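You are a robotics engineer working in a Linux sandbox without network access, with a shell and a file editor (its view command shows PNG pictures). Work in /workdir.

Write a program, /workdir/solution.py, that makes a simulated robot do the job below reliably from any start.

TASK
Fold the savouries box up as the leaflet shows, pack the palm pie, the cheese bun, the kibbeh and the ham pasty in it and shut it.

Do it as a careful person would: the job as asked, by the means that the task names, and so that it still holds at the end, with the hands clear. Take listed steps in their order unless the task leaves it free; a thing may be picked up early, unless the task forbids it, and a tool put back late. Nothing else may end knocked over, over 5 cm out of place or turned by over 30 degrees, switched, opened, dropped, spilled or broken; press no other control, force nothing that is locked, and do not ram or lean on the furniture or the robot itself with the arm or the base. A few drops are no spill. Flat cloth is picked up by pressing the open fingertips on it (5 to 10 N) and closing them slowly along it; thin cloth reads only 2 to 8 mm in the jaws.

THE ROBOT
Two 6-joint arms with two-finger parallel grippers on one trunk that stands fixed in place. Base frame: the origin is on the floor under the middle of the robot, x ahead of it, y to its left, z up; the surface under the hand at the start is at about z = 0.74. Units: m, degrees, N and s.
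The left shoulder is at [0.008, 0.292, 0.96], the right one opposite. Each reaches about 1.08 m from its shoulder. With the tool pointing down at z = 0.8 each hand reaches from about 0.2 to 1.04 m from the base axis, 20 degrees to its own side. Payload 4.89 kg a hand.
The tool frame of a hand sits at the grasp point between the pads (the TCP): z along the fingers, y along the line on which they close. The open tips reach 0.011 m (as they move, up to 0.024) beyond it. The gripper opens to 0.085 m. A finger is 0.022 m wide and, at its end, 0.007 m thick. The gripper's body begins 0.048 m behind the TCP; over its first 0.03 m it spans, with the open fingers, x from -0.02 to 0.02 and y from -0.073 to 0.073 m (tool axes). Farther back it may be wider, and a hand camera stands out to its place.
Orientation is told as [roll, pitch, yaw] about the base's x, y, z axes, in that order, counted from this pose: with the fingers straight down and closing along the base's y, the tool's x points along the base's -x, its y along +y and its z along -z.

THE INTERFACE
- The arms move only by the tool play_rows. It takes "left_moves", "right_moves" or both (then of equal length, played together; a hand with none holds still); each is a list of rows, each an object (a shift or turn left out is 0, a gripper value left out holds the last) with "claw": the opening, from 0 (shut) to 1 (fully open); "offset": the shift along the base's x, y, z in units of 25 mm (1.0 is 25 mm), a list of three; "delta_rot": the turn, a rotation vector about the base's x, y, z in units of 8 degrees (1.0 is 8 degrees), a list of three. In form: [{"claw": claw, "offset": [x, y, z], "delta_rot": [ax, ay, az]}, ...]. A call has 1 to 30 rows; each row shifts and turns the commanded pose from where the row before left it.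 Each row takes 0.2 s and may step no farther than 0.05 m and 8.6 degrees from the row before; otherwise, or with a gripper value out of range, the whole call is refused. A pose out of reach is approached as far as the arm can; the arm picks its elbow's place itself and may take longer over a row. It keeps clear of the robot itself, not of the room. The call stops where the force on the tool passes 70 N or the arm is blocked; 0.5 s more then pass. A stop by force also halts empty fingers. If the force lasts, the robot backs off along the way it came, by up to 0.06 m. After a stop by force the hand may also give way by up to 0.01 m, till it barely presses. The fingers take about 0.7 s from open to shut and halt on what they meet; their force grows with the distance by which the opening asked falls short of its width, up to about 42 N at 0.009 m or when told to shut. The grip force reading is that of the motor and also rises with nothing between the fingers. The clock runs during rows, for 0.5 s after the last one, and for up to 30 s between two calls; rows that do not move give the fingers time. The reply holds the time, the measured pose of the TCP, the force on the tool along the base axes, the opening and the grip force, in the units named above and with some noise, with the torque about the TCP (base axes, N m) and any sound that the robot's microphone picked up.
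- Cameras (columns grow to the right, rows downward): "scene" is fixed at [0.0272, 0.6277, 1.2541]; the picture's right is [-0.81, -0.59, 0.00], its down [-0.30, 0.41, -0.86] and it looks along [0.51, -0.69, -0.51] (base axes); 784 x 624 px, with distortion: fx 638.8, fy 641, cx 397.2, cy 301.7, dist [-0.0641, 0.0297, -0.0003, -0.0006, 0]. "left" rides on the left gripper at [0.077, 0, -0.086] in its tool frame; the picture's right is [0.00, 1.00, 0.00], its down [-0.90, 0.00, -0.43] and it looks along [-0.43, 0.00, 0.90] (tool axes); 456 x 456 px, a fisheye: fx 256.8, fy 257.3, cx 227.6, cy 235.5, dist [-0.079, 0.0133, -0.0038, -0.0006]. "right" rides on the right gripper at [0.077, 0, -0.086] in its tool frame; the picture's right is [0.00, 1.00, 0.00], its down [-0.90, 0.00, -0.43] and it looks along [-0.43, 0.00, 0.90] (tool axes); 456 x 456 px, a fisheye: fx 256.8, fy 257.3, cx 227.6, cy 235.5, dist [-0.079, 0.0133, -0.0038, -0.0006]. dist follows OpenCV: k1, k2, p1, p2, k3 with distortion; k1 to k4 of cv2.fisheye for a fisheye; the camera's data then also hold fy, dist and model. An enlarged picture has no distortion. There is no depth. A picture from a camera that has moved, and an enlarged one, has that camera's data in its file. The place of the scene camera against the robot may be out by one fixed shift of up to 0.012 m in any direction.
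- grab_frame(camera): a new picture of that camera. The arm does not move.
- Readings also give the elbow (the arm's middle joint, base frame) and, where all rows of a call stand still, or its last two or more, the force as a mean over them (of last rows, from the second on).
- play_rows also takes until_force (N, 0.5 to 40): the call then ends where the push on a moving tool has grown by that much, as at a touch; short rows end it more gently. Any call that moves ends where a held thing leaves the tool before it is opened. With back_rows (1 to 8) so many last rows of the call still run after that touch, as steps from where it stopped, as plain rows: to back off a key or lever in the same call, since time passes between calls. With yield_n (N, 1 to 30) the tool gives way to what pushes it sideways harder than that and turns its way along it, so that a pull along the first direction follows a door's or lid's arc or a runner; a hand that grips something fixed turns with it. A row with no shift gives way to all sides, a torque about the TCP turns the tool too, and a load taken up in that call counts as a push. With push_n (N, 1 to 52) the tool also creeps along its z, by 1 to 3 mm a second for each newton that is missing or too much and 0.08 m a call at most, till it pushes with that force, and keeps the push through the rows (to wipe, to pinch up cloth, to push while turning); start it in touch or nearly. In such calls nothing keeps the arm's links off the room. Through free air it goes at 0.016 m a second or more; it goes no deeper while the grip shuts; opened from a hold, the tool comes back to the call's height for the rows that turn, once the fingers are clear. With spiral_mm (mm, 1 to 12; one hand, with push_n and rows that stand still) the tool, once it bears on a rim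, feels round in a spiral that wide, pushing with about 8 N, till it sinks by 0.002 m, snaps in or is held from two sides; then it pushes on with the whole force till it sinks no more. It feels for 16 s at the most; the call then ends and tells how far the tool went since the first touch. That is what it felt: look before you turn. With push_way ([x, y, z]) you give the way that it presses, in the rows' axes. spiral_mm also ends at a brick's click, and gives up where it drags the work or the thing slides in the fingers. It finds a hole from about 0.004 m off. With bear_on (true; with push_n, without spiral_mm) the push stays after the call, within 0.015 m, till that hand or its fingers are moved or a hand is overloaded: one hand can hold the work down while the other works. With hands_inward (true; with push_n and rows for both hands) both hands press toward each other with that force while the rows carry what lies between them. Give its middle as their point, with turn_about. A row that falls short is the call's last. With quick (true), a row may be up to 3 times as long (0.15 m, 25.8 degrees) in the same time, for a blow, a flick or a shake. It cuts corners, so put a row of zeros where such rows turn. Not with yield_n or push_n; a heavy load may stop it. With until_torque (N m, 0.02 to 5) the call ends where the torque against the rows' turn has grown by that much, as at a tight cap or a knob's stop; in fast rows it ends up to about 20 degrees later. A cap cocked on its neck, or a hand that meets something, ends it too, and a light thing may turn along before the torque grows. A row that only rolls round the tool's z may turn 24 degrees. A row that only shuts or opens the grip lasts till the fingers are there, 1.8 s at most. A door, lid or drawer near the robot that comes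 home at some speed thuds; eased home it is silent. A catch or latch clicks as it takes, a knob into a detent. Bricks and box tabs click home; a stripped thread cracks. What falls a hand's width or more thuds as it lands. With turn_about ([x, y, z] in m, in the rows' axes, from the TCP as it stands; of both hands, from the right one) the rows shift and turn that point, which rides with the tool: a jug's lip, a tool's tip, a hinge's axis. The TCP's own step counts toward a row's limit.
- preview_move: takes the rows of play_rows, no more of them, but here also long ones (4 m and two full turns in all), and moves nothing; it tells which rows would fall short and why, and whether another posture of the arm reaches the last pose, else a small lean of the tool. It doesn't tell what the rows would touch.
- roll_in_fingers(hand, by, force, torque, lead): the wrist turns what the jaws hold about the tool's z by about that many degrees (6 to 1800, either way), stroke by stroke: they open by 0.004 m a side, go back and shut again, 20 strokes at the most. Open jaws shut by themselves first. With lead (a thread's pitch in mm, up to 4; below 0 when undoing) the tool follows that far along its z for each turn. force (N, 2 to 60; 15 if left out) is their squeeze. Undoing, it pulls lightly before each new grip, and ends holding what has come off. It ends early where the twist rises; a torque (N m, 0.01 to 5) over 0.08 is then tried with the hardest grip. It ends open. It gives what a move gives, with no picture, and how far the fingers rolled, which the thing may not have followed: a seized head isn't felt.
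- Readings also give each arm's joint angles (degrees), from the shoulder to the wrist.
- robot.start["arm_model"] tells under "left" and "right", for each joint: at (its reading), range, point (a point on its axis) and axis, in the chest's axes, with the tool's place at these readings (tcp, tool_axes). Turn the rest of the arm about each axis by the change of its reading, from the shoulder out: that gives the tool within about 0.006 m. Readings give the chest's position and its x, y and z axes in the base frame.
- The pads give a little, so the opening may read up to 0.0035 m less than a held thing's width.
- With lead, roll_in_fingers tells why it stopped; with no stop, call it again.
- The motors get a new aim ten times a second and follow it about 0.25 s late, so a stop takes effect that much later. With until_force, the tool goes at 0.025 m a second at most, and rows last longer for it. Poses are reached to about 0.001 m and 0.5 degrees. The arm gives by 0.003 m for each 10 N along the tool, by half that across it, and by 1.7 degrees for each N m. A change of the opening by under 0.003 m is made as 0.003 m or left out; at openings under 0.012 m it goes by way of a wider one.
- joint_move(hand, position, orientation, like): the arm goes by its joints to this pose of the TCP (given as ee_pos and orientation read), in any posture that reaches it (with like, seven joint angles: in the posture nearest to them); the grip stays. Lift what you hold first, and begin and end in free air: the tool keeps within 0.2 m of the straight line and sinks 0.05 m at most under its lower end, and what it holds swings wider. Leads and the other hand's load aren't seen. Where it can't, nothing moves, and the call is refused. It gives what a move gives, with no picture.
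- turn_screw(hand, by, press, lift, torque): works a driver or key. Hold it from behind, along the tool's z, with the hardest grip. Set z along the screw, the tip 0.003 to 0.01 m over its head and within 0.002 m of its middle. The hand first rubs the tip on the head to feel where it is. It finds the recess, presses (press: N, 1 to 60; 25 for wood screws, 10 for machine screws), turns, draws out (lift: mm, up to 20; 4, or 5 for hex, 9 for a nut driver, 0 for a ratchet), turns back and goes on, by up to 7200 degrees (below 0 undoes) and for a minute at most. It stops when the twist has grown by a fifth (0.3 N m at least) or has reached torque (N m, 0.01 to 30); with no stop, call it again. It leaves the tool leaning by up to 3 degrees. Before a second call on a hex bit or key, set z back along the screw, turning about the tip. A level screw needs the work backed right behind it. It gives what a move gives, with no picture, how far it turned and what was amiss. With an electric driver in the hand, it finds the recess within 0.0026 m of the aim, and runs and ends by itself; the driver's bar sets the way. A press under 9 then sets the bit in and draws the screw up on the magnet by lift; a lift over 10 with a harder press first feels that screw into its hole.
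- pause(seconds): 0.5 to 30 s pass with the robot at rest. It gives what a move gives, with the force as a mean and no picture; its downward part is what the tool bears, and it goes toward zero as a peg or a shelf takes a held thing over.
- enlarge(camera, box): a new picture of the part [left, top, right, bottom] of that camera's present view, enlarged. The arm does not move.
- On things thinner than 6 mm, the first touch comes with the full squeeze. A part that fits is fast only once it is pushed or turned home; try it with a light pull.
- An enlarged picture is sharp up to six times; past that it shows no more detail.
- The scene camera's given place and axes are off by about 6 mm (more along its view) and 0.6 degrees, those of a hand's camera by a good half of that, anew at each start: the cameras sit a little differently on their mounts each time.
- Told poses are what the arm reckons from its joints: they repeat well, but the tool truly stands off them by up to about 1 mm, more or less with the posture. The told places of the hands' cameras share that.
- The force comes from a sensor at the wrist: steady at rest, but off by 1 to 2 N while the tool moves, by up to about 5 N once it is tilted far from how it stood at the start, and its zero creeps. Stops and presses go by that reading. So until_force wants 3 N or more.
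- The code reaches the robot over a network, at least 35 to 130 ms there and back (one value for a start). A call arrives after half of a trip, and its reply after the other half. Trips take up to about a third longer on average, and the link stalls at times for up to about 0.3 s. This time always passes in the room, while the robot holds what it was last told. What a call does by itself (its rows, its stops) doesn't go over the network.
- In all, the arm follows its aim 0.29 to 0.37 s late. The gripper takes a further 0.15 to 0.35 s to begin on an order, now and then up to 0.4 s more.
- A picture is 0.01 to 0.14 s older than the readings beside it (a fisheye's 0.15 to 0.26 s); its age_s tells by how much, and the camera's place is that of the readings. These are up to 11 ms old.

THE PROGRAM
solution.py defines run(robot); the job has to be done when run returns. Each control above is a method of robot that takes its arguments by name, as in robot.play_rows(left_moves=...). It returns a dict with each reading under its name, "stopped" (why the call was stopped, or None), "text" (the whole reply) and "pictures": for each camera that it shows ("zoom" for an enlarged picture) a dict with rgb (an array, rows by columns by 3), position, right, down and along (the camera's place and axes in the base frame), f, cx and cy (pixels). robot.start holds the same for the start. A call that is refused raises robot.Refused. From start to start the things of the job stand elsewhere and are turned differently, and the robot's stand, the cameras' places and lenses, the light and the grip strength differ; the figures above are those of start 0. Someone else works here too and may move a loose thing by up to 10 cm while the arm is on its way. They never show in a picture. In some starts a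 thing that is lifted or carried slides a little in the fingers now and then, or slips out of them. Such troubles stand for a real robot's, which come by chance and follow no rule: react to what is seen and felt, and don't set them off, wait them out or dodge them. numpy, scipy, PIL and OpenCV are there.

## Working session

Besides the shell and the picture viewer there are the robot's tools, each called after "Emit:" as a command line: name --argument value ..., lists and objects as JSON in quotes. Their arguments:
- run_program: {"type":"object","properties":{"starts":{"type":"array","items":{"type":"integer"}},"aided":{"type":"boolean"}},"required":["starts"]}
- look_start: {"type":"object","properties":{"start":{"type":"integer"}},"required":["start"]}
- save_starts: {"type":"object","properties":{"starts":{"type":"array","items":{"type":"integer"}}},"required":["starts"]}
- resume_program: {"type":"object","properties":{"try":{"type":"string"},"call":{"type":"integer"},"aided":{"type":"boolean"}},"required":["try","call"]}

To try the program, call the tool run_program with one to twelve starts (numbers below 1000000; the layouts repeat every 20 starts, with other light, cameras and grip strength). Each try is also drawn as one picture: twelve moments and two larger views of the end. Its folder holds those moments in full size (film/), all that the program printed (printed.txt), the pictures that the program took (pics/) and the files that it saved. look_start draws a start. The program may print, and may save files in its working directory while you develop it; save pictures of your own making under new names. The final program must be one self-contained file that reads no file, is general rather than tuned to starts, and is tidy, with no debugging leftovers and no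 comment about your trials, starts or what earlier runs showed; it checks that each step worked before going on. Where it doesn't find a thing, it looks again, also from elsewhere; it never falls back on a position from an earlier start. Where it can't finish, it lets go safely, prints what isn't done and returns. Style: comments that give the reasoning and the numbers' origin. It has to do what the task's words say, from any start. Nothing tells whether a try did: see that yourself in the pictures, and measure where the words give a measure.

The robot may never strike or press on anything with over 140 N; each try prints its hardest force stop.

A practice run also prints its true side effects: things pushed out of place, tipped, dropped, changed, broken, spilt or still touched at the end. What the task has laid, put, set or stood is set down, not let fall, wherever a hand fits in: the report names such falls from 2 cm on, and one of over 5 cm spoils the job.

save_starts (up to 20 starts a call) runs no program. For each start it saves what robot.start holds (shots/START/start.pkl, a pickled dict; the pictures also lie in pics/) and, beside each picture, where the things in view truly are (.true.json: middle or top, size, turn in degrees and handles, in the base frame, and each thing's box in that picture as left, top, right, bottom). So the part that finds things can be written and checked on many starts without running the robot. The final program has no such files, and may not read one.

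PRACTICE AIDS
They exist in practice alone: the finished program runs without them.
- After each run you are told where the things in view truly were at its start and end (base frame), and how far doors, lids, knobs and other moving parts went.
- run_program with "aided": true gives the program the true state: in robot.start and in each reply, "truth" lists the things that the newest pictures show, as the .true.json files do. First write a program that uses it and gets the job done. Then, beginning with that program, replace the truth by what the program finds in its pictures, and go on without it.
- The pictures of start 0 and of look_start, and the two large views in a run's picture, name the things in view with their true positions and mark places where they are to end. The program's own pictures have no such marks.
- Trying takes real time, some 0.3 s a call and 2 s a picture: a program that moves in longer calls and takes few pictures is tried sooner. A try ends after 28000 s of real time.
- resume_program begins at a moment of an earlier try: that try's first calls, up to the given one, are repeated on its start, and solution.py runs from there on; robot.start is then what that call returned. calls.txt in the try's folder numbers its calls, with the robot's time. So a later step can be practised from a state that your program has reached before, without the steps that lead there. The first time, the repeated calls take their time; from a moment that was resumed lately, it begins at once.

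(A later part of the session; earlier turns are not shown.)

```bash
cd /workdir; echo ------; cat dev/lib.py; echo ------; cat dev/steps.py; echo ------; cat dev/e8.py; cat dev/mk.sh; ls runs
```

```text
------
import numpy as np, time
from scipy.spatial.transform import Rotation as Rot
from scipy.spatial import cKDTree
_L=open('log.txt','w')
def print(*a): _L.write(' '.join(str(x) for x in a)+'\n'); _L.flush()
np.set_printoptions(precision=4,suppress=True,linewidth=200)
R0=np.diag([-1.,1.,-1.])
def V(*a): return np.array(a,float)
X,Y,Z=np.eye(3)
def rv(axis,deg): return Rot.from_rotvec(np.array(axis,float)/np.linalg.norm(axis)*np.radians(deg)).as_matrix()
def Rz(d): return rv(Z,d)
def cs(d): return np.cos(np.radians(d)),np.sin(np.radians(d))
def ori2R(o): return Rot.from_euler('xyz',o,degrees=True).as_matrix()@R0
def tip(w): return 24.2-56.88+np.sqrt(57.15**2-(w/2-5.5)**2)
def tool(cam,lean=None,deg=0):
    R=np.stack([cam,np.cross(-Z,cam),-Z],1)
    return rv(np.cross(Z,lean),deg)@R if deg else R
def cloud(w):
    t=tip(w); h=w/2; B=[(-55,-30,-15,15,-128,-85),(66,100,-15,15,-122,-86),(38,66,-8,8,-132,-108),(-20,20,-42,42,-100,-52)]
    P=[]
    def box(x0,x1,y0,y1,z0,z1):
        g=np.meshgrid(*[np.linspace(a,b,2+int((b-a)/9)) for a,b in ((x0,x1),(y0,y1),(z0,z1))]); P.append(np.stack([a.ravel() for a in g],1))
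    for b in B: box(*b)
    for s in (1,-1):
        n=len(P); box(-11,11,h,h+7,t-38,t); box(-8,8,h+7,h+14,t-42,t-6); box(-14,14,h,h+32,t-58,t-44)
        e=63+w*0.15
        for f in np.linspace(0,1,6): P.append(np.array([[x,(h+32)*(1-f)+e*f,(t-52)*(1-f)+(-72-w*0.3)*f] for x in (-12,12)]))
        for q in P[n:]: q[:,1]*=s
    a,z=np.meshgrid(np.arange(0,6.28,0.3),np.arange(-290,-99,15)); P.append(np.stack([39*np.cos(a).ravel(),39*np.sin(a).ravel(),z.ravel()],1))
    return np.vstack(P)
PIV={'right side':(81.6,0),'left side':(-81.6,0),'front wall':(0,-81.6),'back wall':(0,81.6)}
FLAT={'lid':((0,134.8),'back wall'),'lid flap':((0,288),'back wall'),'right lid wing':((77,211.6),'back wall'),'left lid wing':((-77,211.6),'back wall'),'inner wall':((0,-141.5),'front wall')}
class Rig:
    def __init__(s,robot):
        s.robot=robot; s.r=robot.start; s.T={}; s.cmd={}; s.w={}; s.calls=0; s.zero={}
        s.sync(); s.note(s.r)
        for h in ('left','right'): s.w[h]=min(85,s.r[h+'_gripper_width']*1000)
    def meas(s,h): return np.array(s.r[h+'_ee_pos'])*1000,ori2R(s.r[h+'_orientation'])
    def sync(s,hs=('left','right')):
        for h in hs: s.cmd[h]=s.meas(h)
    def note(s,r):
        s.fresh=set()
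        for t in r.get('truth') or []:
            n=t['name'].replace('savouries box ',''); s.T[n]=t; s.fresh.add(n)
    def truebox(s):
        b=s.T['savouries box']; A=[(0,0)]; P=[b['centre'][:2]]
        for n,q in PIV.items():
            if n in s.fresh: A.append(q); P.append(s.T[n]['pivot'][:2])
        for n,(q,par) in FLAT.items():
            if n in s.fresh and s.T[n]['pivot'][2]<0.7425: A.append(q); P.append(s.T[n]['pivot'][:2])
        A=np.array(A,float)@[1,1j]; P=np.array(P)@[1000,1000j]
        r=np.vdot(A-A.mean(),P-P.mean())+3000*np.exp(1j*np.radians(b['yaw'])); r/=abs(r); c=P.mean()-r*A.mean()
        return V(c.real,c.imag,740),np.degrees(np.angle(r))
    def fix(s): s.c,s.yaw=s.truebox(); s.B=Rz(s.yaw)
    def at(s,p,R,w,finger=None,**k):
        """pose that puts the tip of the pad on the side `finger` (or the middle between the tips) at p, box frame"""
        off=V(0,0,tip(w))
        if finger is not None: off[1]=np.sign(finger@R[:,1])*w/2
        return dict(p=s.c+s.B@(np.array(p,float)-R@off),R=s.B@R,w=w,**k)
    def pt(s,h,finger=None):
        p,Q=s.meas(h); w=s.r[h+'_gripper_width']*1000; off=V(0,0,tip(w))
        if finger is not None: off[1]=np.sign((s.B@finger)@Q[:,1])*w/2
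        return (p+Q@off-s.c)@s.B
    def F(s,h): return np.array(s.r[h+'_force'])@s.B
    def ang(s,n): return s.T[n]['now']
    def angles(s):
        ab=lambda n:''.join(w[0] for w in n.split()).upper() if ' ' in n else n
        return ' '.join(f"{ab(n)}={t['now']:.0f}" for n,t in sorted(s.T.items()) if 'now' in t and n in s.fresh and abs(t['now'])>1.4)
    def mini(s,tag,h=None,finger=None):
        c,yaw=s.truebox(); b=s.T['savouries box']; d=(c-s.c)@s.B
        f=lambda v,n=1:'('+' '.join(f'{x:.{n}f}' for x in v)+')'
        print(f"#{s.calls} {s.r['clock']:.0f}s {tag}",*([f(s.pt(h,finger)),'F'+f(s.F(h)),f"w{s.r[h+'_gripper_width']*1000:.0f}"] if h else []),s.angles(),*(['| box',f([d[0],d[1],yaw-s.yaw])] if max(abs(d[0]),abs(d[1]),abs(yaw-s.yaw)*2)>1.2 else []),f"tilt {b['tilt']}" if b['tilt'] else '')
    def path(s,h,wps,step,rstep):
        p,R=s.cmd[h]; out=[]
        for w in wps:
            q=w.get('p',p); Q=w.get('R',R)
            if 'd' in w: q=q+s.B@np.array(w['d'],float)
            d=Rot.from_matrix(Q@R.T).as_rotvec()
            n=max(w.get('n',1),int(np.ceil(np.linalg.norm(q-p)/w.get('step',step)-1e-6)),int(np.ceil(np.degrees(np.linalg.norm(d))/rstep-1e-6)))
            for i in range(1,n+1): out.append((p+(q-p)*i/n,Rot.from_rotvec(d*i/n).as_matrix()@R,w.get('w')))
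            p,R=q,Q
        return out
    def go(s,moves,step=45,rstep=8.4,**kw):
        P={h:s.path(h,w,step,rstep) for h,w in moves.items() if w}
        n=max(len(v) for v in P.values())
        for v in P.values(): v+= [(v[-1][0],v[-1][1],None)]*(n-len(v))
        W=dict(s.w); worst=(99,0)
        for i in range(n):
            C=[]
            for h in ('left','right'):
                p,R,w=P[h][i] if h in P else (*s.meas(h),None)
                if w is not None: W[h]=w
                C.append(cloud(W[h])@R.T+p)
            if np.linalg.norm(C[0].mean(0)-C[1].mean(0))<330: worst=min(worst,(cKDTree(C[0]).query(C[1],distance_upper_bound=30)[0].min(),i))
        if worst[0]<14: print(f'   ! hands {worst[0]:.0f} mm apart in row {worst[1]}/{n}')
        for i in range(0,n,30):
            a={}
            for h,v in P.items():
                rows=[]; p,R=s.cmd[h]
                for q,Q,w in v[i:i+30]:
                    row={'offset':((q-p)/25).tolist(),'delta_rot':(np.degrees(Rot.from_matrix(Q@R.T).as_rotvec())/8).tolist()}
                    if w is not None and w!=s.w[h]: row['claw']=min(1,w/85.3); s.w[h]=w
                    rows.append(row); p,R=q,Q
                a[h+'_moves']=rows; s.cmd[h]=(p,R)
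            s.r=s.robot.play_rows(**a,**kw); s.note(s.r); s.calls+=1
            for l in s.r['text'].split('\n'):
                if not l.startswith(('clock','left_','right_','chest','left joints allow','right joints allow')) and 'changed by as much' not in l and l.strip(): print('   !',l[:230])
            if s.r['stopped']: s.sync(); return s.r
            if 'out of reach' in s.r['text']: raise RuntimeError('reach')
        return s.r
    def look(s,cam):
        r=s.robot.grab_frame(camera=cam); s.note(r); s.calls+=1; return r['pictures'][cam]
    def zoom(s,cam,box):
        r=s.robot.enlarge(camera=cam,box=[int(x) for x in box]); s.note(r); s.calls+=1; return r['pictures']['zoom']
    def snap(s,p=(0,0,30),r=150):
        m=s.robot.start['pictures'].get('scene') or s.sc; d=(s.c+s.B@V(*p))/1000-m['position']; z=d@m['along']
        u=m['cx']+m['f']*(d@m['right'])/z; v=m['cy']+m['f']*(d@m['down'])/z; k=m['f']*r/1000/z
        s.zoom('scene',[max(0,u-k),max(0,v-k*0.8),min(784,u+k),min(624,v+k*0.8)])
------
def up(g,h,z=110):
    p,R=g.cmd[h]; return dict(p=V(p[0],p[1],max(p[2],740+z)))
def hold(g,h,p,away,lean,other=None,press=42,side=V(0,0,0)):
    R=tool(away,away,lean); p=V(*p,3)
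    g.go({h:[up(g,h),g.at(p+Z*85,R,0),g.at(p+Z*15,R,0),g.at(p+Z*5,R,0),g.at(p-Z*press*0.35,R,0,step=7)],**(other or {})})
    trim(g,h,side+Z*press)
def trim(g,h,want):
    g.go({h:[dict(d=(g.F(h)-want)*V(0.3,0.3,0.35))]})
def release(g,h):
    p,R=g.meas(h); return [dict(p=p+Z*2,step=8),dict(p=V(p[0],p[1],850))]
def over(g,hinge,out,L,cam,z=75):
    return g.at(V(*hinge,z)+out*(L+8),tool(cam,out,6),47,out)
def lift(g,h,holder,name,hinge,out,L,cam,top=30):
    R=tool(cam,out,6); H=V(*hinge,0)
    A=lambda r,z,**k:g.at(H+out*r+Z*z,R,47,out,**k)
    g.go({h:[up(g,h),A(L+8,75),A(L+8,12),A(L+8,4),A(L+7,-0.7,n=2),A(L-8,-0.7,step=5)],holder:[dict(d=out*2.0)]})
    g.mini(name+' edge',h,out); print('     hold F',g.F(holder).round(1))
    p=g.pt(h,out); N=g.F(h)@out; r0=(p-H)@out; sq=(r0-(L-8))*14.5/max(N,5); z0=p[2]
    arc=[A(r0-L+(L-sq-min(1.5,a/6))*cs(a)[0],z0+(L-sq*0.8)*cs(a)[1]+min(1.5,a*0.35)) for a in np.arange(0,top+0.1,2.5)]
    g.go({h:arc}); g.mini(name+' lifted',h,out)
    assert g.F(h)@out>5
    return r0-L
def fold(g,h,holder,name,hinge,out,L,cam,peak,top=30,back=True):
    dr=lift(g,h,holder,name,hinge,out,L,cam,top)
    R=tool(cam,out,6); H=V(*hinge,0)+out*dr
    A=lambda r,z,**k:g.at(H+out*r+Z*z,R,47,out,**k)
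    def face(a):
        c,s=cs(a)
        if a<84: return A(L*c+1.5*s-np.interp(a,[10,45,75],[4,3,0])-(np.interp(a,[10,84],[7,10]))*0.1,1.5+L*s-np.interp(a,[10,84],[7,10]))
        return A((L-9)*c+1.5*s,1.5+(L-9)*s-1.5*c)
    c,s=cs(top)
    w=[A(L*c+8,L*s+1,n=2),A(L+5,L*s*0.6),A(L+5,2.5,n=2),A(L,2.5)]+[face(a) for a in list(np.arange(10,45,5))+list(np.arange(45,peak-3,9))+[peak]]
    g.go({h:w,holder:[{}]*8+[dict(d=-out*2.0,n=8)]}); g.mini(name+' peak',h,out)
    if back:
        rest=0.62*(peak-15)
        g.go({h:[face(a) for a in np.arange(peak-15,rest-25,-15)]+[dict(d=Z*30)]}); g.mini(name+' rest')
def ear(g,h,sx,sy,cam,lam=8):
    R=tool(cam,X*sx,lam); M=rv(np.cross(Z,X*sx),lam); O=V(81.6*sx,78.4*sy,1.5)
    A=lambda a,b,z,w,**k:g.at(O+M@V(-a*sx,b*sy,z),R,w,-X*sx,**k)
    z=20; W=50
    g.go({h:[up(g,h),A(-27,36,80,W),A(-27,36,z+10,W),A(-27,36,z,W),A(10,32,z,W,step=10),A(22,20,z,W,step=10),A(24,0,z,W,step=10),A(24,-24,z,W,step=10)]})
    g.mini('ear swept',h,-X*sx)
    w=12
    g.go({h:[A(w-1.5,-26,z,w,n=4),{},{}]}); g.mini('ear pinched',h,-X*sx)
    g.go({h:[A(24,-24,z,W,n=4),A(24,-24,z+50,W,step=20)]}); g.mini('ear rest')
------
def run(robot):
    g=Rig(robot); g.look('scene'); g.fix(); F,B='right','left'
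    hold(g,F,(0,-45),-Y,22,{B:[over(g,(-81.6,35),-X,53.4,Y)]}); g.mini('hold',F)
    fold(g,B,F,'LS',(-81.6,35),-X,53.4,Y,142); g.fix()
    fold(g,B,F,'RS',(81.6,35),X,53.4,Y,142); g.fix()
    g.look('scene')
    ear(g,B,1,1,Y); ear(g,B,-1,1,Y); g.fix()
    g.go({F:release(g,F)+[g.at((-100,-130,110),tool(-Y),50)]})
    hold(g,B,(0,20),Y,30); g.mini('hold',B); g.look('scene'); g.fix()
    ear(g,F,-1,-1,-Y); ear(g,F,1,-1,-Y)
    g.go({F:[g.at((0,-220,110),tool(-Y),47)]})
    g.snap(); g.look('scene'); g.mini('end')
#!/bin/sh
cat /workdir/dev/lib.py /workdir/dev/steps.py /workdir/dev/$1.py > /workdir/solution.py; python3 -m py_compile /workdir/solution.py
002_start2
003_start1
004_start1
005_start1
006_start1
007_start1
008_start1
009_start1
010_start1
011_start1
012_start1
013_start1
014_start1
015_start1
016_start1
017_start9
018_start1
```

```bash
cd /workdir; d=$(ls -d runs/*|tail -1); cat $d/log.txt; ls $d $d/pics; cat my/vis.py; cat my/dump.py; python my/dump.py
```

```text
#3 6s hold (-0.3 -44.0 6.5) F(-2.2 -2.5 41.3) w0  
#4 9s LS edge (-133.4 34.9 0.4) F(-11.0 -0.4 4.6) w49  
     hold F [ 4.3 -1.6 39.7]
#5 12s LS lifted (-124.8 36.2 25.8) F(-13.3 1.3 0.8) w50 LS=29 | box (1.5 -0.0 -0.5) 
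#6 18s LS peak (-48.6 35.3 32.1) F(-4.0 -0.9 4.0) w48 LS=135 | box (1.6 0.1 -0.6) 
#7 21s LS rest LS=68 | box (1.6 0.1 -0.6) 
#8 24s RS edge (133.2 36.4 1.5) F(13.6 -0.5 -0.5) w50 LS=68 
     hold F [-4.4 -1.8 41.5]
#9 28s RS lifted (123.7 36.6 29.1) F(9.7 2.5 1.4) w49 LS=68 RS=33 
#10 34s RS peak (48.2 35.4 32.5) F(4.0 -1.1 5.9) w48 LS=68 RBE=-3 RFE=-3 RS=136 | box (-1.1 0.1 0.6) 
#11 36s RS rest LS=68 RS=69 | box (-1.1 0.1 0.6) 
#13 40s ear swept (60.3 54.9 24.7) F(-0.1 -0.0 1.1) w50 LS=68 RBE=141 RS=68 
#14 44s ear pinched (73.7 53.4 22.8) F(1.4 -0.5 1.2) w13 LS=68 RBE=165 RS=81 
#15 46s ear rest LS=68 RBE=94 RS=63 
   ! left hand out of reach, approached as far as the arm can: row 7 (row 7: the arm would meet the robot's body; short by 0.025 m and 2.0 degrees)
runs/018_start1:
calls.txt
film
film.png
log.txt
pics
printed.txt
solution.py

runs/018_start1/pics:
000_left.json
000_left.png
000_right.json
000_right.png
000_scene.json
000_scene.png
001_scene.json
001_scene.png
017_scene.json
017_scene.png
import json,numpy as np,cv2,glob,os
def load(path):
    m=json.load(open(path.replace('.png','.json'))); m['rgb']=cv2.imread(path)[...,::-1].copy()
    for k in ('position','right','down','along'): m[k]=np.array(m[k])
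    return m
def project(m,P):
    d=P-m['position']; x,y,z=d@m['right'],d@m['down'],d@m['along']
    k=m.get('dist'); fy=m.get('fy',m['f'])
    if m.get('model')=='fisheye':
        r=np.hypot(x,y)+1e-12; t=np.arctan2(r,z); t2=t*t
        s=t*(1+t2*(k[0]+t2*(k[1]+t2*(k[2]+t2*k[3]))))/r; u,v=x*s,y*s
    else:
        u,v=x/z,y/z
        if k is not None:
            r2=u*u+v*v; g=1+r2*(k[0]+r2*(k[1]+r2*k[4]))
            u,v=u*g+2*k[2]*u*v+k[3]*(r2+2*u*u),v*g+k[2]*(r2+2*v*v)+2*k[3]*u*v
    return np.stack([m['f']*u+m['cx'],fy*v+m['cy']],-1)
def rect(m,c,yaw,xr,yr,res=0.0005,z=0.743):
    a=np.radians(yaw); X,Y=np.meshgrid(np.arange(xr[0],xr[1],res),np.arange(yr[1],yr[0],-res))
    P=np.stack([c[0]+X*np.cos(a)-Y*np.sin(a),c[1]+X*np.sin(a)+Y*np.cos(a),X*0+z],-1)
    uv=project(m,P).astype(np.float32)
    return cv2.remap(m['rgb'],uv[...,0],uv[...,1],cv2.INTER_CUBIC)
def last(): return sorted(glob.glob('/workdir/runs/*'),key=lambda p:int(os.path.basename(p).split('_')[0]))[-1]
import json,pickle,glob
for s in range(20):
    T={}
    for c in ('left','right','scene'):
        for t in json.load(open(f'shots/{s}/pics/000_{c}.true.json'))['things']: T[t['name']]=t
    d=pickle.load(open(f'shots/{s}/start.pkl','rb'))
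    print('---',s,'L',d['left_ee_pos'],d['left_orientation'],'R',d['right_ee_pos'],d['right_orientation'],'chest',d['chest position'],d['chest axes'][0], 'cam',d['pictures']['scene']['position'])
    for n in ['savouries box','savouries box lid','savouries box leaflet','palm pie','cheese bun','kibbeh','ham pasty']:
        t=T.get(n)
        if t: print('   ',n,t['centre'],t.get('size'),t.get('yaw'))
    print('    ',[n for n in T if not n.startswith('savouries box') and n not in ('palm pie','cheese bun','kibbeh','ham pasty')])
--- 0 L [0.6461, 0.0366, 0.981] [0.0, 0.0, 0.0] R [0.4339, -0.544, 1.0806] [0.0, -0.1, 0.0] chest [0.0001, -0.0, 0.96] [1.0, 0.0004, 0.0] cam [0.0272 0.6277 1.2541]
    savouries box [0.471, -0.036, 0.741] [0.163, 0.163, 0.003] 25.0
    savouries box lid [0.381, 0.156, 0.741] None None
    savouries box leaflet [0.808, -0.028, 0.873] [0.42, 0.193, 0.265] -94.0
    palm pie [0.383, -0.283, 0.758] [0.054, 0.053, 0.028] -98.0
    cheese bun [0.372, -0.365, 0.758] [0.045, 0.045, 0.029] -98.0
    kibbeh [0.466, -0.294, 0.758] [0.062, 0.033, 0.029] -18.0
    ham pasty [0.455, -0.376, 0.755] [0.062, 0.037, 0.023] 2.0
     []
--- 1 L [0.6742, 0.2428, 1.0262] [0.0, 0.0, 0.0] R [0.7102, -0.2594, 0.9778] [0.0, 0.0, 0.0] chest [-0.0001, 0.0001, 0.96] [1.0, 0.0, 0.0] cam [0.0476 0.8805 1.2309]
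    savouries box [0.422, 0.183, 0.741] [0.163, 0.163, 0.003] -4.0
    savouries box lid [0.435, 0.394, 0.741] None None
    savouries box leaflet [0.73, 0.177, 0.873] [0.42, 0.193, 0.265] -88.0
    palm pie [0.463, -0.229, 0.758] [0.054, 0.053, 0.028] 45.0
    cheese bun [0.523, -0.17, 0.758] [0.045, 0.045, 0.029] 45.0
    kibbeh [0.404, -0.169, 0.758] [0.062, 0.033, 0.029] 125.0
    ham pasty [0.464, -0.11, 0.755] [0.062, 0.037, 0.023] 145.0
     ['small baking tray']
--- 2 L [0.5814, 0.1424, 1.0197] [-0.1, 0.0, 0.1] R [0.5816, -0.3007, 0.9884] [-0.1, 0.0, 0.1] chest [-0.0, 0.0001, 0.9601] [1.0, 0.0004, 0.0] cam [-0.0866  0.8639  1.1327]
    savouries box [0.436, 0.221, 0.741] [0.163, 0.163, 0.003] -7.0
    savouries box leaflet [0.743, 0.182, 0.873] [0.42, 0.193, 0.265] -92.0
    palm pie [0.511, -0.176, 0.758] [0.054, 0.053, 0.028] 117.0
    cheese bun [0.474, -0.101, 0.758] [0.045, 0.045, 0.029] 117.0
    kibbeh [0.436, -0.214, 0.758] [0.062, 0.033, 0.029] -163.0
    ham pasty [0.399, -0.139, 0.755] [0.062, 0.037, 0.023] -143.0
     ['small baking tray']
--- 3 L [0.56, 0.0218, 1.0788] [0.0, 0.0, 0.0] R [0.5209, -0.4648, 0.9769] [0.0, 0.0, 0.0] chest [0.0001, 0.0, 0.9598] [1.0, 0.0004, 0.0] cam [0.1943 0.8008 1.1721]
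    savouries box [0.519, 0.062, 0.741] [0.163, 0.163, 0.003] 19.0
    savouries box leaflet [0.846, -0.027, 0.873] [0.42, 0.193, 0.265] -87.0
    palm pie [0.519, -0.287, 0.758] [0.054, 0.053, 0.028] -49.0
    cheese bun [0.574, -0.35, 0.758] [0.045, 0.045, 0.029] -49.0
    kibbeh [0.582, -0.231, 0.758] [0.062, 0.033, 0.029] 31.0
    ham pasty [0.638, -0.294, 0.755] [0.062, 0.037, 0.023] 51.0
     ['small baking tray']
--- 4 L [0.5429, 0.1398, 0.9865] [0.0, 0.0, 0.0] R [0.5036, -0.2461, 1.0531] [0.0, 0.0, 0.0] chest [-0.0001, 0.0002, 0.96] [1.0, 0.0, 0.0] cam [ 0.4016 -0.7905  1.1557]
    savouries box [0.436, 0.199, 0.741] [0.163, 0.163, 0.003] 41.0
    savouries box leaflet [0.766, 0.234, 0.873] [0.42, 0.193, 0.265] -73.0
    palm pie [0.561, -0.249, 0.758] [0.054, 0.053, 0.028] 88.0
    cheese bun [0.565, -0.165, 0.758] [0.045, 0.045, 0.029] 88.0
    kibbeh [0.477, -0.245, 0.758] [0.062, 0.033, 0.029] 168.0
    ham pasty [0.48, -0.162, 0.755] [0.062, 0.037, 0.023] -172.0
     ['small baking tray']
--- 5 L [0.5815, 0.4352, 1.0675] [0.0, 0.0, 0.0] R [0.6431, -0.146, 1.0056] [0.0, 0.1, 0.0] chest [0.0001, -0.0001, 0.96] [1.0, 0.0, 0.0] cam [ 0.2151 -0.5896  1.2064]
    savouries box [0.464, 0.3, 0.741] [0.163, 0.163, 0.003] 7.0
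    savouries box lid [0.438, 0.51, 0.741] None None
    savouries box leaflet [0.814, 0.15, 0.873] [0.42, 0.193, 0.265] -82.0
    palm pie [0.504, -0.085, 0.758] [0.054, 0.053, 0.028] 132.0
    cheese bun [0.449, -0.022, 0.758] [0.045, 0.045, 0.029] 132.0
    kibbeh [0.441, -0.141, 0.758] [0.062, 0.033, 0.029] -148.0
    ham pasty [0.386, -0.079, 0.755] [0.062, 0.037, 0.023] -128.0
     ['small baking tray']
--- 6 L [0.5441, 0.1359, 1.0572] [0.0, -0.1, 0.1] R [0.682, -0.3685, 1.0506] [-0.1, 0.0, 0.1] chest [-0.0, -0.0001, 0.9601] [1.0, 0.0004, 0.0] cam [-0.0103  0.0066  1.4746]
    savouries box [0.427, 0.143, 0.741] [0.163, 0.163, 0.003] 12.0
    savouries box leaflet [0.765, 0.044, 0.873] [0.42, 0.193, 0.265] -109.0
    palm pie [0.369, -0.109, 0.758] [0.054, 0.053, 0.028] -91.0
    cheese bun [0.367, -0.192, 0.758] [0.045, 0.045, 0.029] -91.0
    kibbeh [0.453, -0.111, 0.758] [0.062, 0.033, 0.029] -11.0
    ham pasty [0.451, -0.195, 0.755] [0.062, 0.037, 0.023] 9.0
     []
--- 7 L [0.6538, 0.228, 1.0022] [0.0, 0.0, 0.0] R [0.6092, -0.3226, 1.0021] [0.0, 0.0, 0.1] chest [0.0001, -0.0001, 0.9599] [1.0, 0.0004, 0.0] cam [0.0237 0.8344 1.2436]
    savouries box [0.481, 0.281, 0.741] [0.163, 0.163, 0.003] -48.0
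    savouries box lid [0.638, 0.422, 0.741] None None
    savouries box leaflet [0.881, 0.151, 0.873] [0.42, 0.193, 0.265] -99.0
    palm pie [0.556, -0.104, 0.758] [0.054, 0.053, 0.028] 170.0
    cheese bun [0.473, -0.089, 0.758] [0.045, 0.045, 0.029] 170.0
    kibbeh [0.541, -0.187, 0.758] [0.062, 0.033, 0.029] -110.0
    ham pasty [0.459, -0.172, 0.755] [0.062, 0.037, 0.023] -90.0
     ['small baking tray']
--- 8 L [0.5481, 0.1183, 1.0237] [0.0, 0.0, 0.0] R [0.5275, -0.4311, 1.0175] [0.0, 0.0, 0.0] chest [0.0001, -0.0, 0.96] [1.0, 0.0004, 0.0] cam [0.2911 0.8266 1.2463]
    savouries box [0.428, 0.097, 0.741] [0.163, 0.163, 0.003] -12.0
    savouries box lid [0.473, 0.304, 0.741] None None
    savouries box leaflet [0.791, 0.194, 0.873] [0.42, 0.193, 0.265] -103.0
    palm pie [0.494, -0.324, 0.758] [0.054, 0.053, 0.028] 36.0
    cheese bun [0.562, -0.275, 0.758] [0.045, 0.045, 0.029] 36.0
    kibbeh [0.445, -0.256, 0.758] [0.062, 0.033, 0.029] 116.0
    ham pasty [0.512, -0.207, 0.755] [0.062, 0.037, 0.023] 136.0
     ['small baking tray']
--- 9 L [0.5508, 0.0998, 1.0534] [0.0, 0.0, 0.0] R [0.4686, -0.4422, 0.9923] [0.0, 0.1, 0.0] chest [0.0, 0.0, 0.9601] [1.0, 0.0004, 0.0] cam [0.3503 0.806  1.1401]
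    savouries box [0.531, 0.041, 0.741] [0.163, 0.163, 0.003] -25.0
    savouries box lid [0.62, 0.233, 0.741] None None
    palm pie [0.506, -0.239, 0.758] [0.054, 0.053, 0.028] -138.0
    cheese bun [0.443, -0.295, 0.758] [0.045, 0.045, 0.029] -138.0
    kibbeh [0.562, -0.301, 0.758] [0.062, 0.033, 0.029] -58.0
    ham pasty [0.5, -0.357, 0.755] [0.062, 0.037, 0.023] -38.0
     ['small baking tray']
--- 10 L [0.6126, 0.1509, 1.0343] [0.0, 0.0, 0.1] R [0.5506, -0.4737, 0.9952] [0.0, -0.1, 0.0] chest [0.0002, 0.0001, 0.96] [1.0, 0.0004, 0.0] cam [0.1728 0.8185 1.4027]
    savouries box [0.465, 0.171, 0.741] [0.163, 0.163, 0.003] 17.0
    savouries box leaflet [0.767, 0.099, 0.873] [0.42, 0.193, 0.265] -96.0
    palm pie [0.348, -0.313, 0.758] [0.054, 0.053, 0.028] -56.0
    cheese bun [0.395, -0.382, 0.758] [0.045, 0.045, 0.029] -56.0
    kibbeh [0.417, -0.265, 0.758] [0.062, 0.033, 0.029] 24.0
    ham pasty [0.464, -0.334, 0.755] [0.062, 0.037, 0.023] 44.0
     ['small baking tray']
--- 11 L [0.5284, 0.1871, 1.0452] [0.0, 0.0, 0.0] R [0.6587, -0.3944, 1.0257] [0.0, 0.0, 0.0] chest [0.0001, 0.0001, 0.9599] [1.0, 0.0, 0.0] cam [0.0893 0.9347 1.184 ]
    savouries box [0.42, 0.319, 0.741] [0.163, 0.163, 0.003] -175.0
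    savouries box lid [0.44, 0.108, 0.741] None None
    savouries box leaflet [0.724, 0.373, 0.873] [0.42, 0.193, 0.265] -87.0
    palm pie [0.461, -0.141, 0.758] [0.054, 0.053, 0.028] -132.0
    cheese bun [0.405, -0.203, 0.758] [0.045, 0.045, 0.029] -132.0
    kibbeh [0.524, -0.197, 0.758] [0.062, 0.033, 0.029] -52.0
    ham pasty [0.469, -0.259, 0.755] [0.062, 0.037, 0.023] -32.0
     []
--- 12 L [0.5894, 0.3089, 1.0709] [0.0, -0.1, 0.1] R [0.7143, -0.2721, 1.0048] [0.0, 0.0, 0.0] chest [-0.0, -0.0002, 0.9599] [1.0, 0.0004, 0.0] cam [0.1554 0.8547 1.1085]
    savouries box [0.53, 0.196, 0.741] [0.163, 0.163, 0.003] -28.0
    savouries box lid [0.629, 0.383, 0.741] None None
    palm pie [0.589, -0.166, 0.758] [0.054, 0.053, 0.028] 59.0
    cheese bun [0.633, -0.094, 0.758] [0.045, 0.045, 0.029] 59.0
    kibbeh [0.517, -0.122, 0.758] [0.062, 0.033, 0.029] 139.0
    ham pasty [0.56, -0.051, 0.755] [0.062, 0.037, 0.023] 159.0
     ['small baking tray']
--- 13 L [0.5413, 0.1461, 0.9833] [0.0, 0.0, 0.0] R [0.5627, -0.2352, 1.0378] [0.0, 0.0, 0.0] chest [-0.0, 0.0001, 0.9599] [1.0, 0.0, 0.0] cam [0.5789 0.9831 1.0912]
    savouries box [0.572, 0.192, 0.741] [0.163, 0.163, 0.003] -9.0
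    palm pie [0.542, -0.215, 0.758] [0.054, 0.053, 0.028] -3.0
    cheese bun [0.625, -0.219, 0.758] [0.045, 0.045, 0.029] -3.0
    kibbeh [0.546, -0.131, 0.758] [0.062, 0.033, 0.029] 77.0
    ham pasty [0.629, -0.135, 0.755] [0.062, 0.037, 0.023] 97.0
     ['small baking tray']
--- 14 L [0.5276, 0.1893, 1.0603] [0.0, 0.0, 0.0] R [0.6516, -0.3233, 0.9727] [0.2, 0.1, 0.1] chest [-0.0, -0.0, 0.9599] [1.0, 0.0004, 0.0] cam [0.1245 0.8099 1.2795]
    savouries box [0.506, 0.127, 0.741] [0.163, 0.163, 0.003] 35.0
    savouries box lid [0.384, 0.3, 0.741] None None
    palm pie [0.519, -0.22, 0.758] [0.054, 0.053, 0.028] 133.0
    cheese bun [0.462, -0.158, 0.758] [0.045, 0.045, 0.029] 133.0
    kibbeh [0.457, -0.277, 0.758] [0.062, 0.033, 0.029] -147.0
    ham pasty [0.4, -0.216, 0.755] [0.062, 0.037, 0.023] -127.0
     ['small baking tray']
--- 15 L [0.6516, 0.2391, 1.0752] [0.0, 0.0, 0.0] R [0.5151, -0.221, 1.0706] [-0.1, 0.0, 0.1] chest [0.0, 0.0, 0.9602] [1.0, 0.0, 0.0] cam [0.1418 0.8732 1.3552]
    savouries box [0.474, 0.21, 0.741] [0.163, 0.163, 0.003] 20.0
    savouries box leaflet [0.805, 0.365, 0.873] [0.42, 0.193, 0.265] -107.0
    palm pie [0.648, -0.088, 0.758] [0.054, 0.053, 0.028] 159.0
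    cheese bun [0.57, -0.058, 0.758] [0.045, 0.045, 0.029] 159.0
    kibbeh [0.619, -0.166, 0.758] [0.062, 0.033, 0.029] -121.0
    ham pasty [0.541, -0.137, 0.755] [0.062, 0.037, 0.023] -101.0
     ['small baking tray']
--- 16 L [0.5524, 0.094, 1.0167] [0.0, 0.0, 0.0] R [0.4379, -0.445, 1.031] [0.1, -0.2, -0.1] chest [-0.0002, -0.0003, 0.9599] [1.0, 0.0004, 0.0] cam [0.1069 0.747  1.0752]
    savouries box [0.541, 0.089, 0.741] [0.163, 0.163, 0.003] -10.0
    palm pie [0.636, -0.379, 0.758] [0.054, 0.053, 0.028] 88.0
    cheese bun [0.64, -0.296, 0.758] [0.045, 0.045, 0.029] 88.0
    kibbeh [0.552, -0.376, 0.758] [0.062, 0.033, 0.029] 168.0
    ham pasty [0.556, -0.293, 0.755] [0.062, 0.037, 0.023] -172.0
     []
--- 17 L [0.647, 0.2845, 1.0467] [0.0, 0.0, 0.0] R [0.54, -0.1515, 1.0061] [0.0, 0.0, 0.0] chest [0.0, 0.0001, 0.96] [1.0, 0.0, 0.0] cam [-0.0111  0.9126  1.1281]
    savouries box [0.415, 0.269, 0.741] [0.163, 0.163, 0.003] -21.0
    savouries box lid [0.49, 0.467, 0.741] None None
    savouries box leaflet [0.819, 0.195, 0.873] [0.42, 0.193, 0.265] -97.0
    palm pie [0.481, -0.072, 0.758] [0.054, 0.053, 0.028] -147.0
    cheese bun [0.411, -0.117, 0.758] [0.045, 0.045, 0.029] -147.0
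    kibbeh [0.527, -0.142, 0.758] [0.062, 0.033, 0.029] -67.0
    ham pasty [0.457, -0.187, 0.755] [0.062, 0.037, 0.023] -47.0
     ['small baking tray']
--- 18 L [0.5719, 0.2292, 1.0355] [0.0, 0.0, 0.1] R [0.6771, -0.2678, 1.0688] [0.0, 0.1, 0.0] chest [-0.0001, 0.0001, 0.9599] [1.0, 0.0004, 0.0] cam [ 0.343  -0.7912  1.131 ]
    savouries box [0.595, 0.204, 0.741] [0.163, 0.163, 0.003] 62.0
    savouries box lid [0.409, 0.304, 0.741] None None
    palm pie [0.806, -0.083, 0.758] [0.054, 0.053, 0.028] -175.0
    cheese bun [0.723, -0.09, 0.758] [0.045, 0.045, 0.029] -175.0
    kibbeh [0.813, -0.166, 0.758] [0.062, 0.033, 0.029] -95.0
    ham pasty [0.73, -0.174, 0.755] [0.062, 0.037, 0.023] -75.0
     []
--- 19 L [0.5429, 0.14, 1.0293] [0.0, 0.0, 0.0] R [0.5959, -0.4079, 1.0344] [0.1, 0.0, 0.1] chest [0.0, 0.0, 0.96] [1.0, 0.0, 0.0] cam [ 0.1884 -1.2248  1.1056]
    savouries box [0.381, 0.236, 0.741] [0.163, 0.163, 0.003] 19.0
    savouries box leaflet [0.704, 0.374, 0.873] [0.42, 0.193, 0.265] -74.0
    palm pie [0.403, -0.239, 0.758] [0.054, 0.053, 0.028] 11.0
    cheese bun [0.485, -0.223, 0.758] [0.045, 0.045, 0.029] 11.0
    kibbeh [0.387, -0.157, 0.758] [0.062, 0.033, 0.029] 91.0
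    ham pasty [0.469, -0.141, 0.755] [0.062, 0.037, 0.023] 111.0
     ['small baking tray']
```

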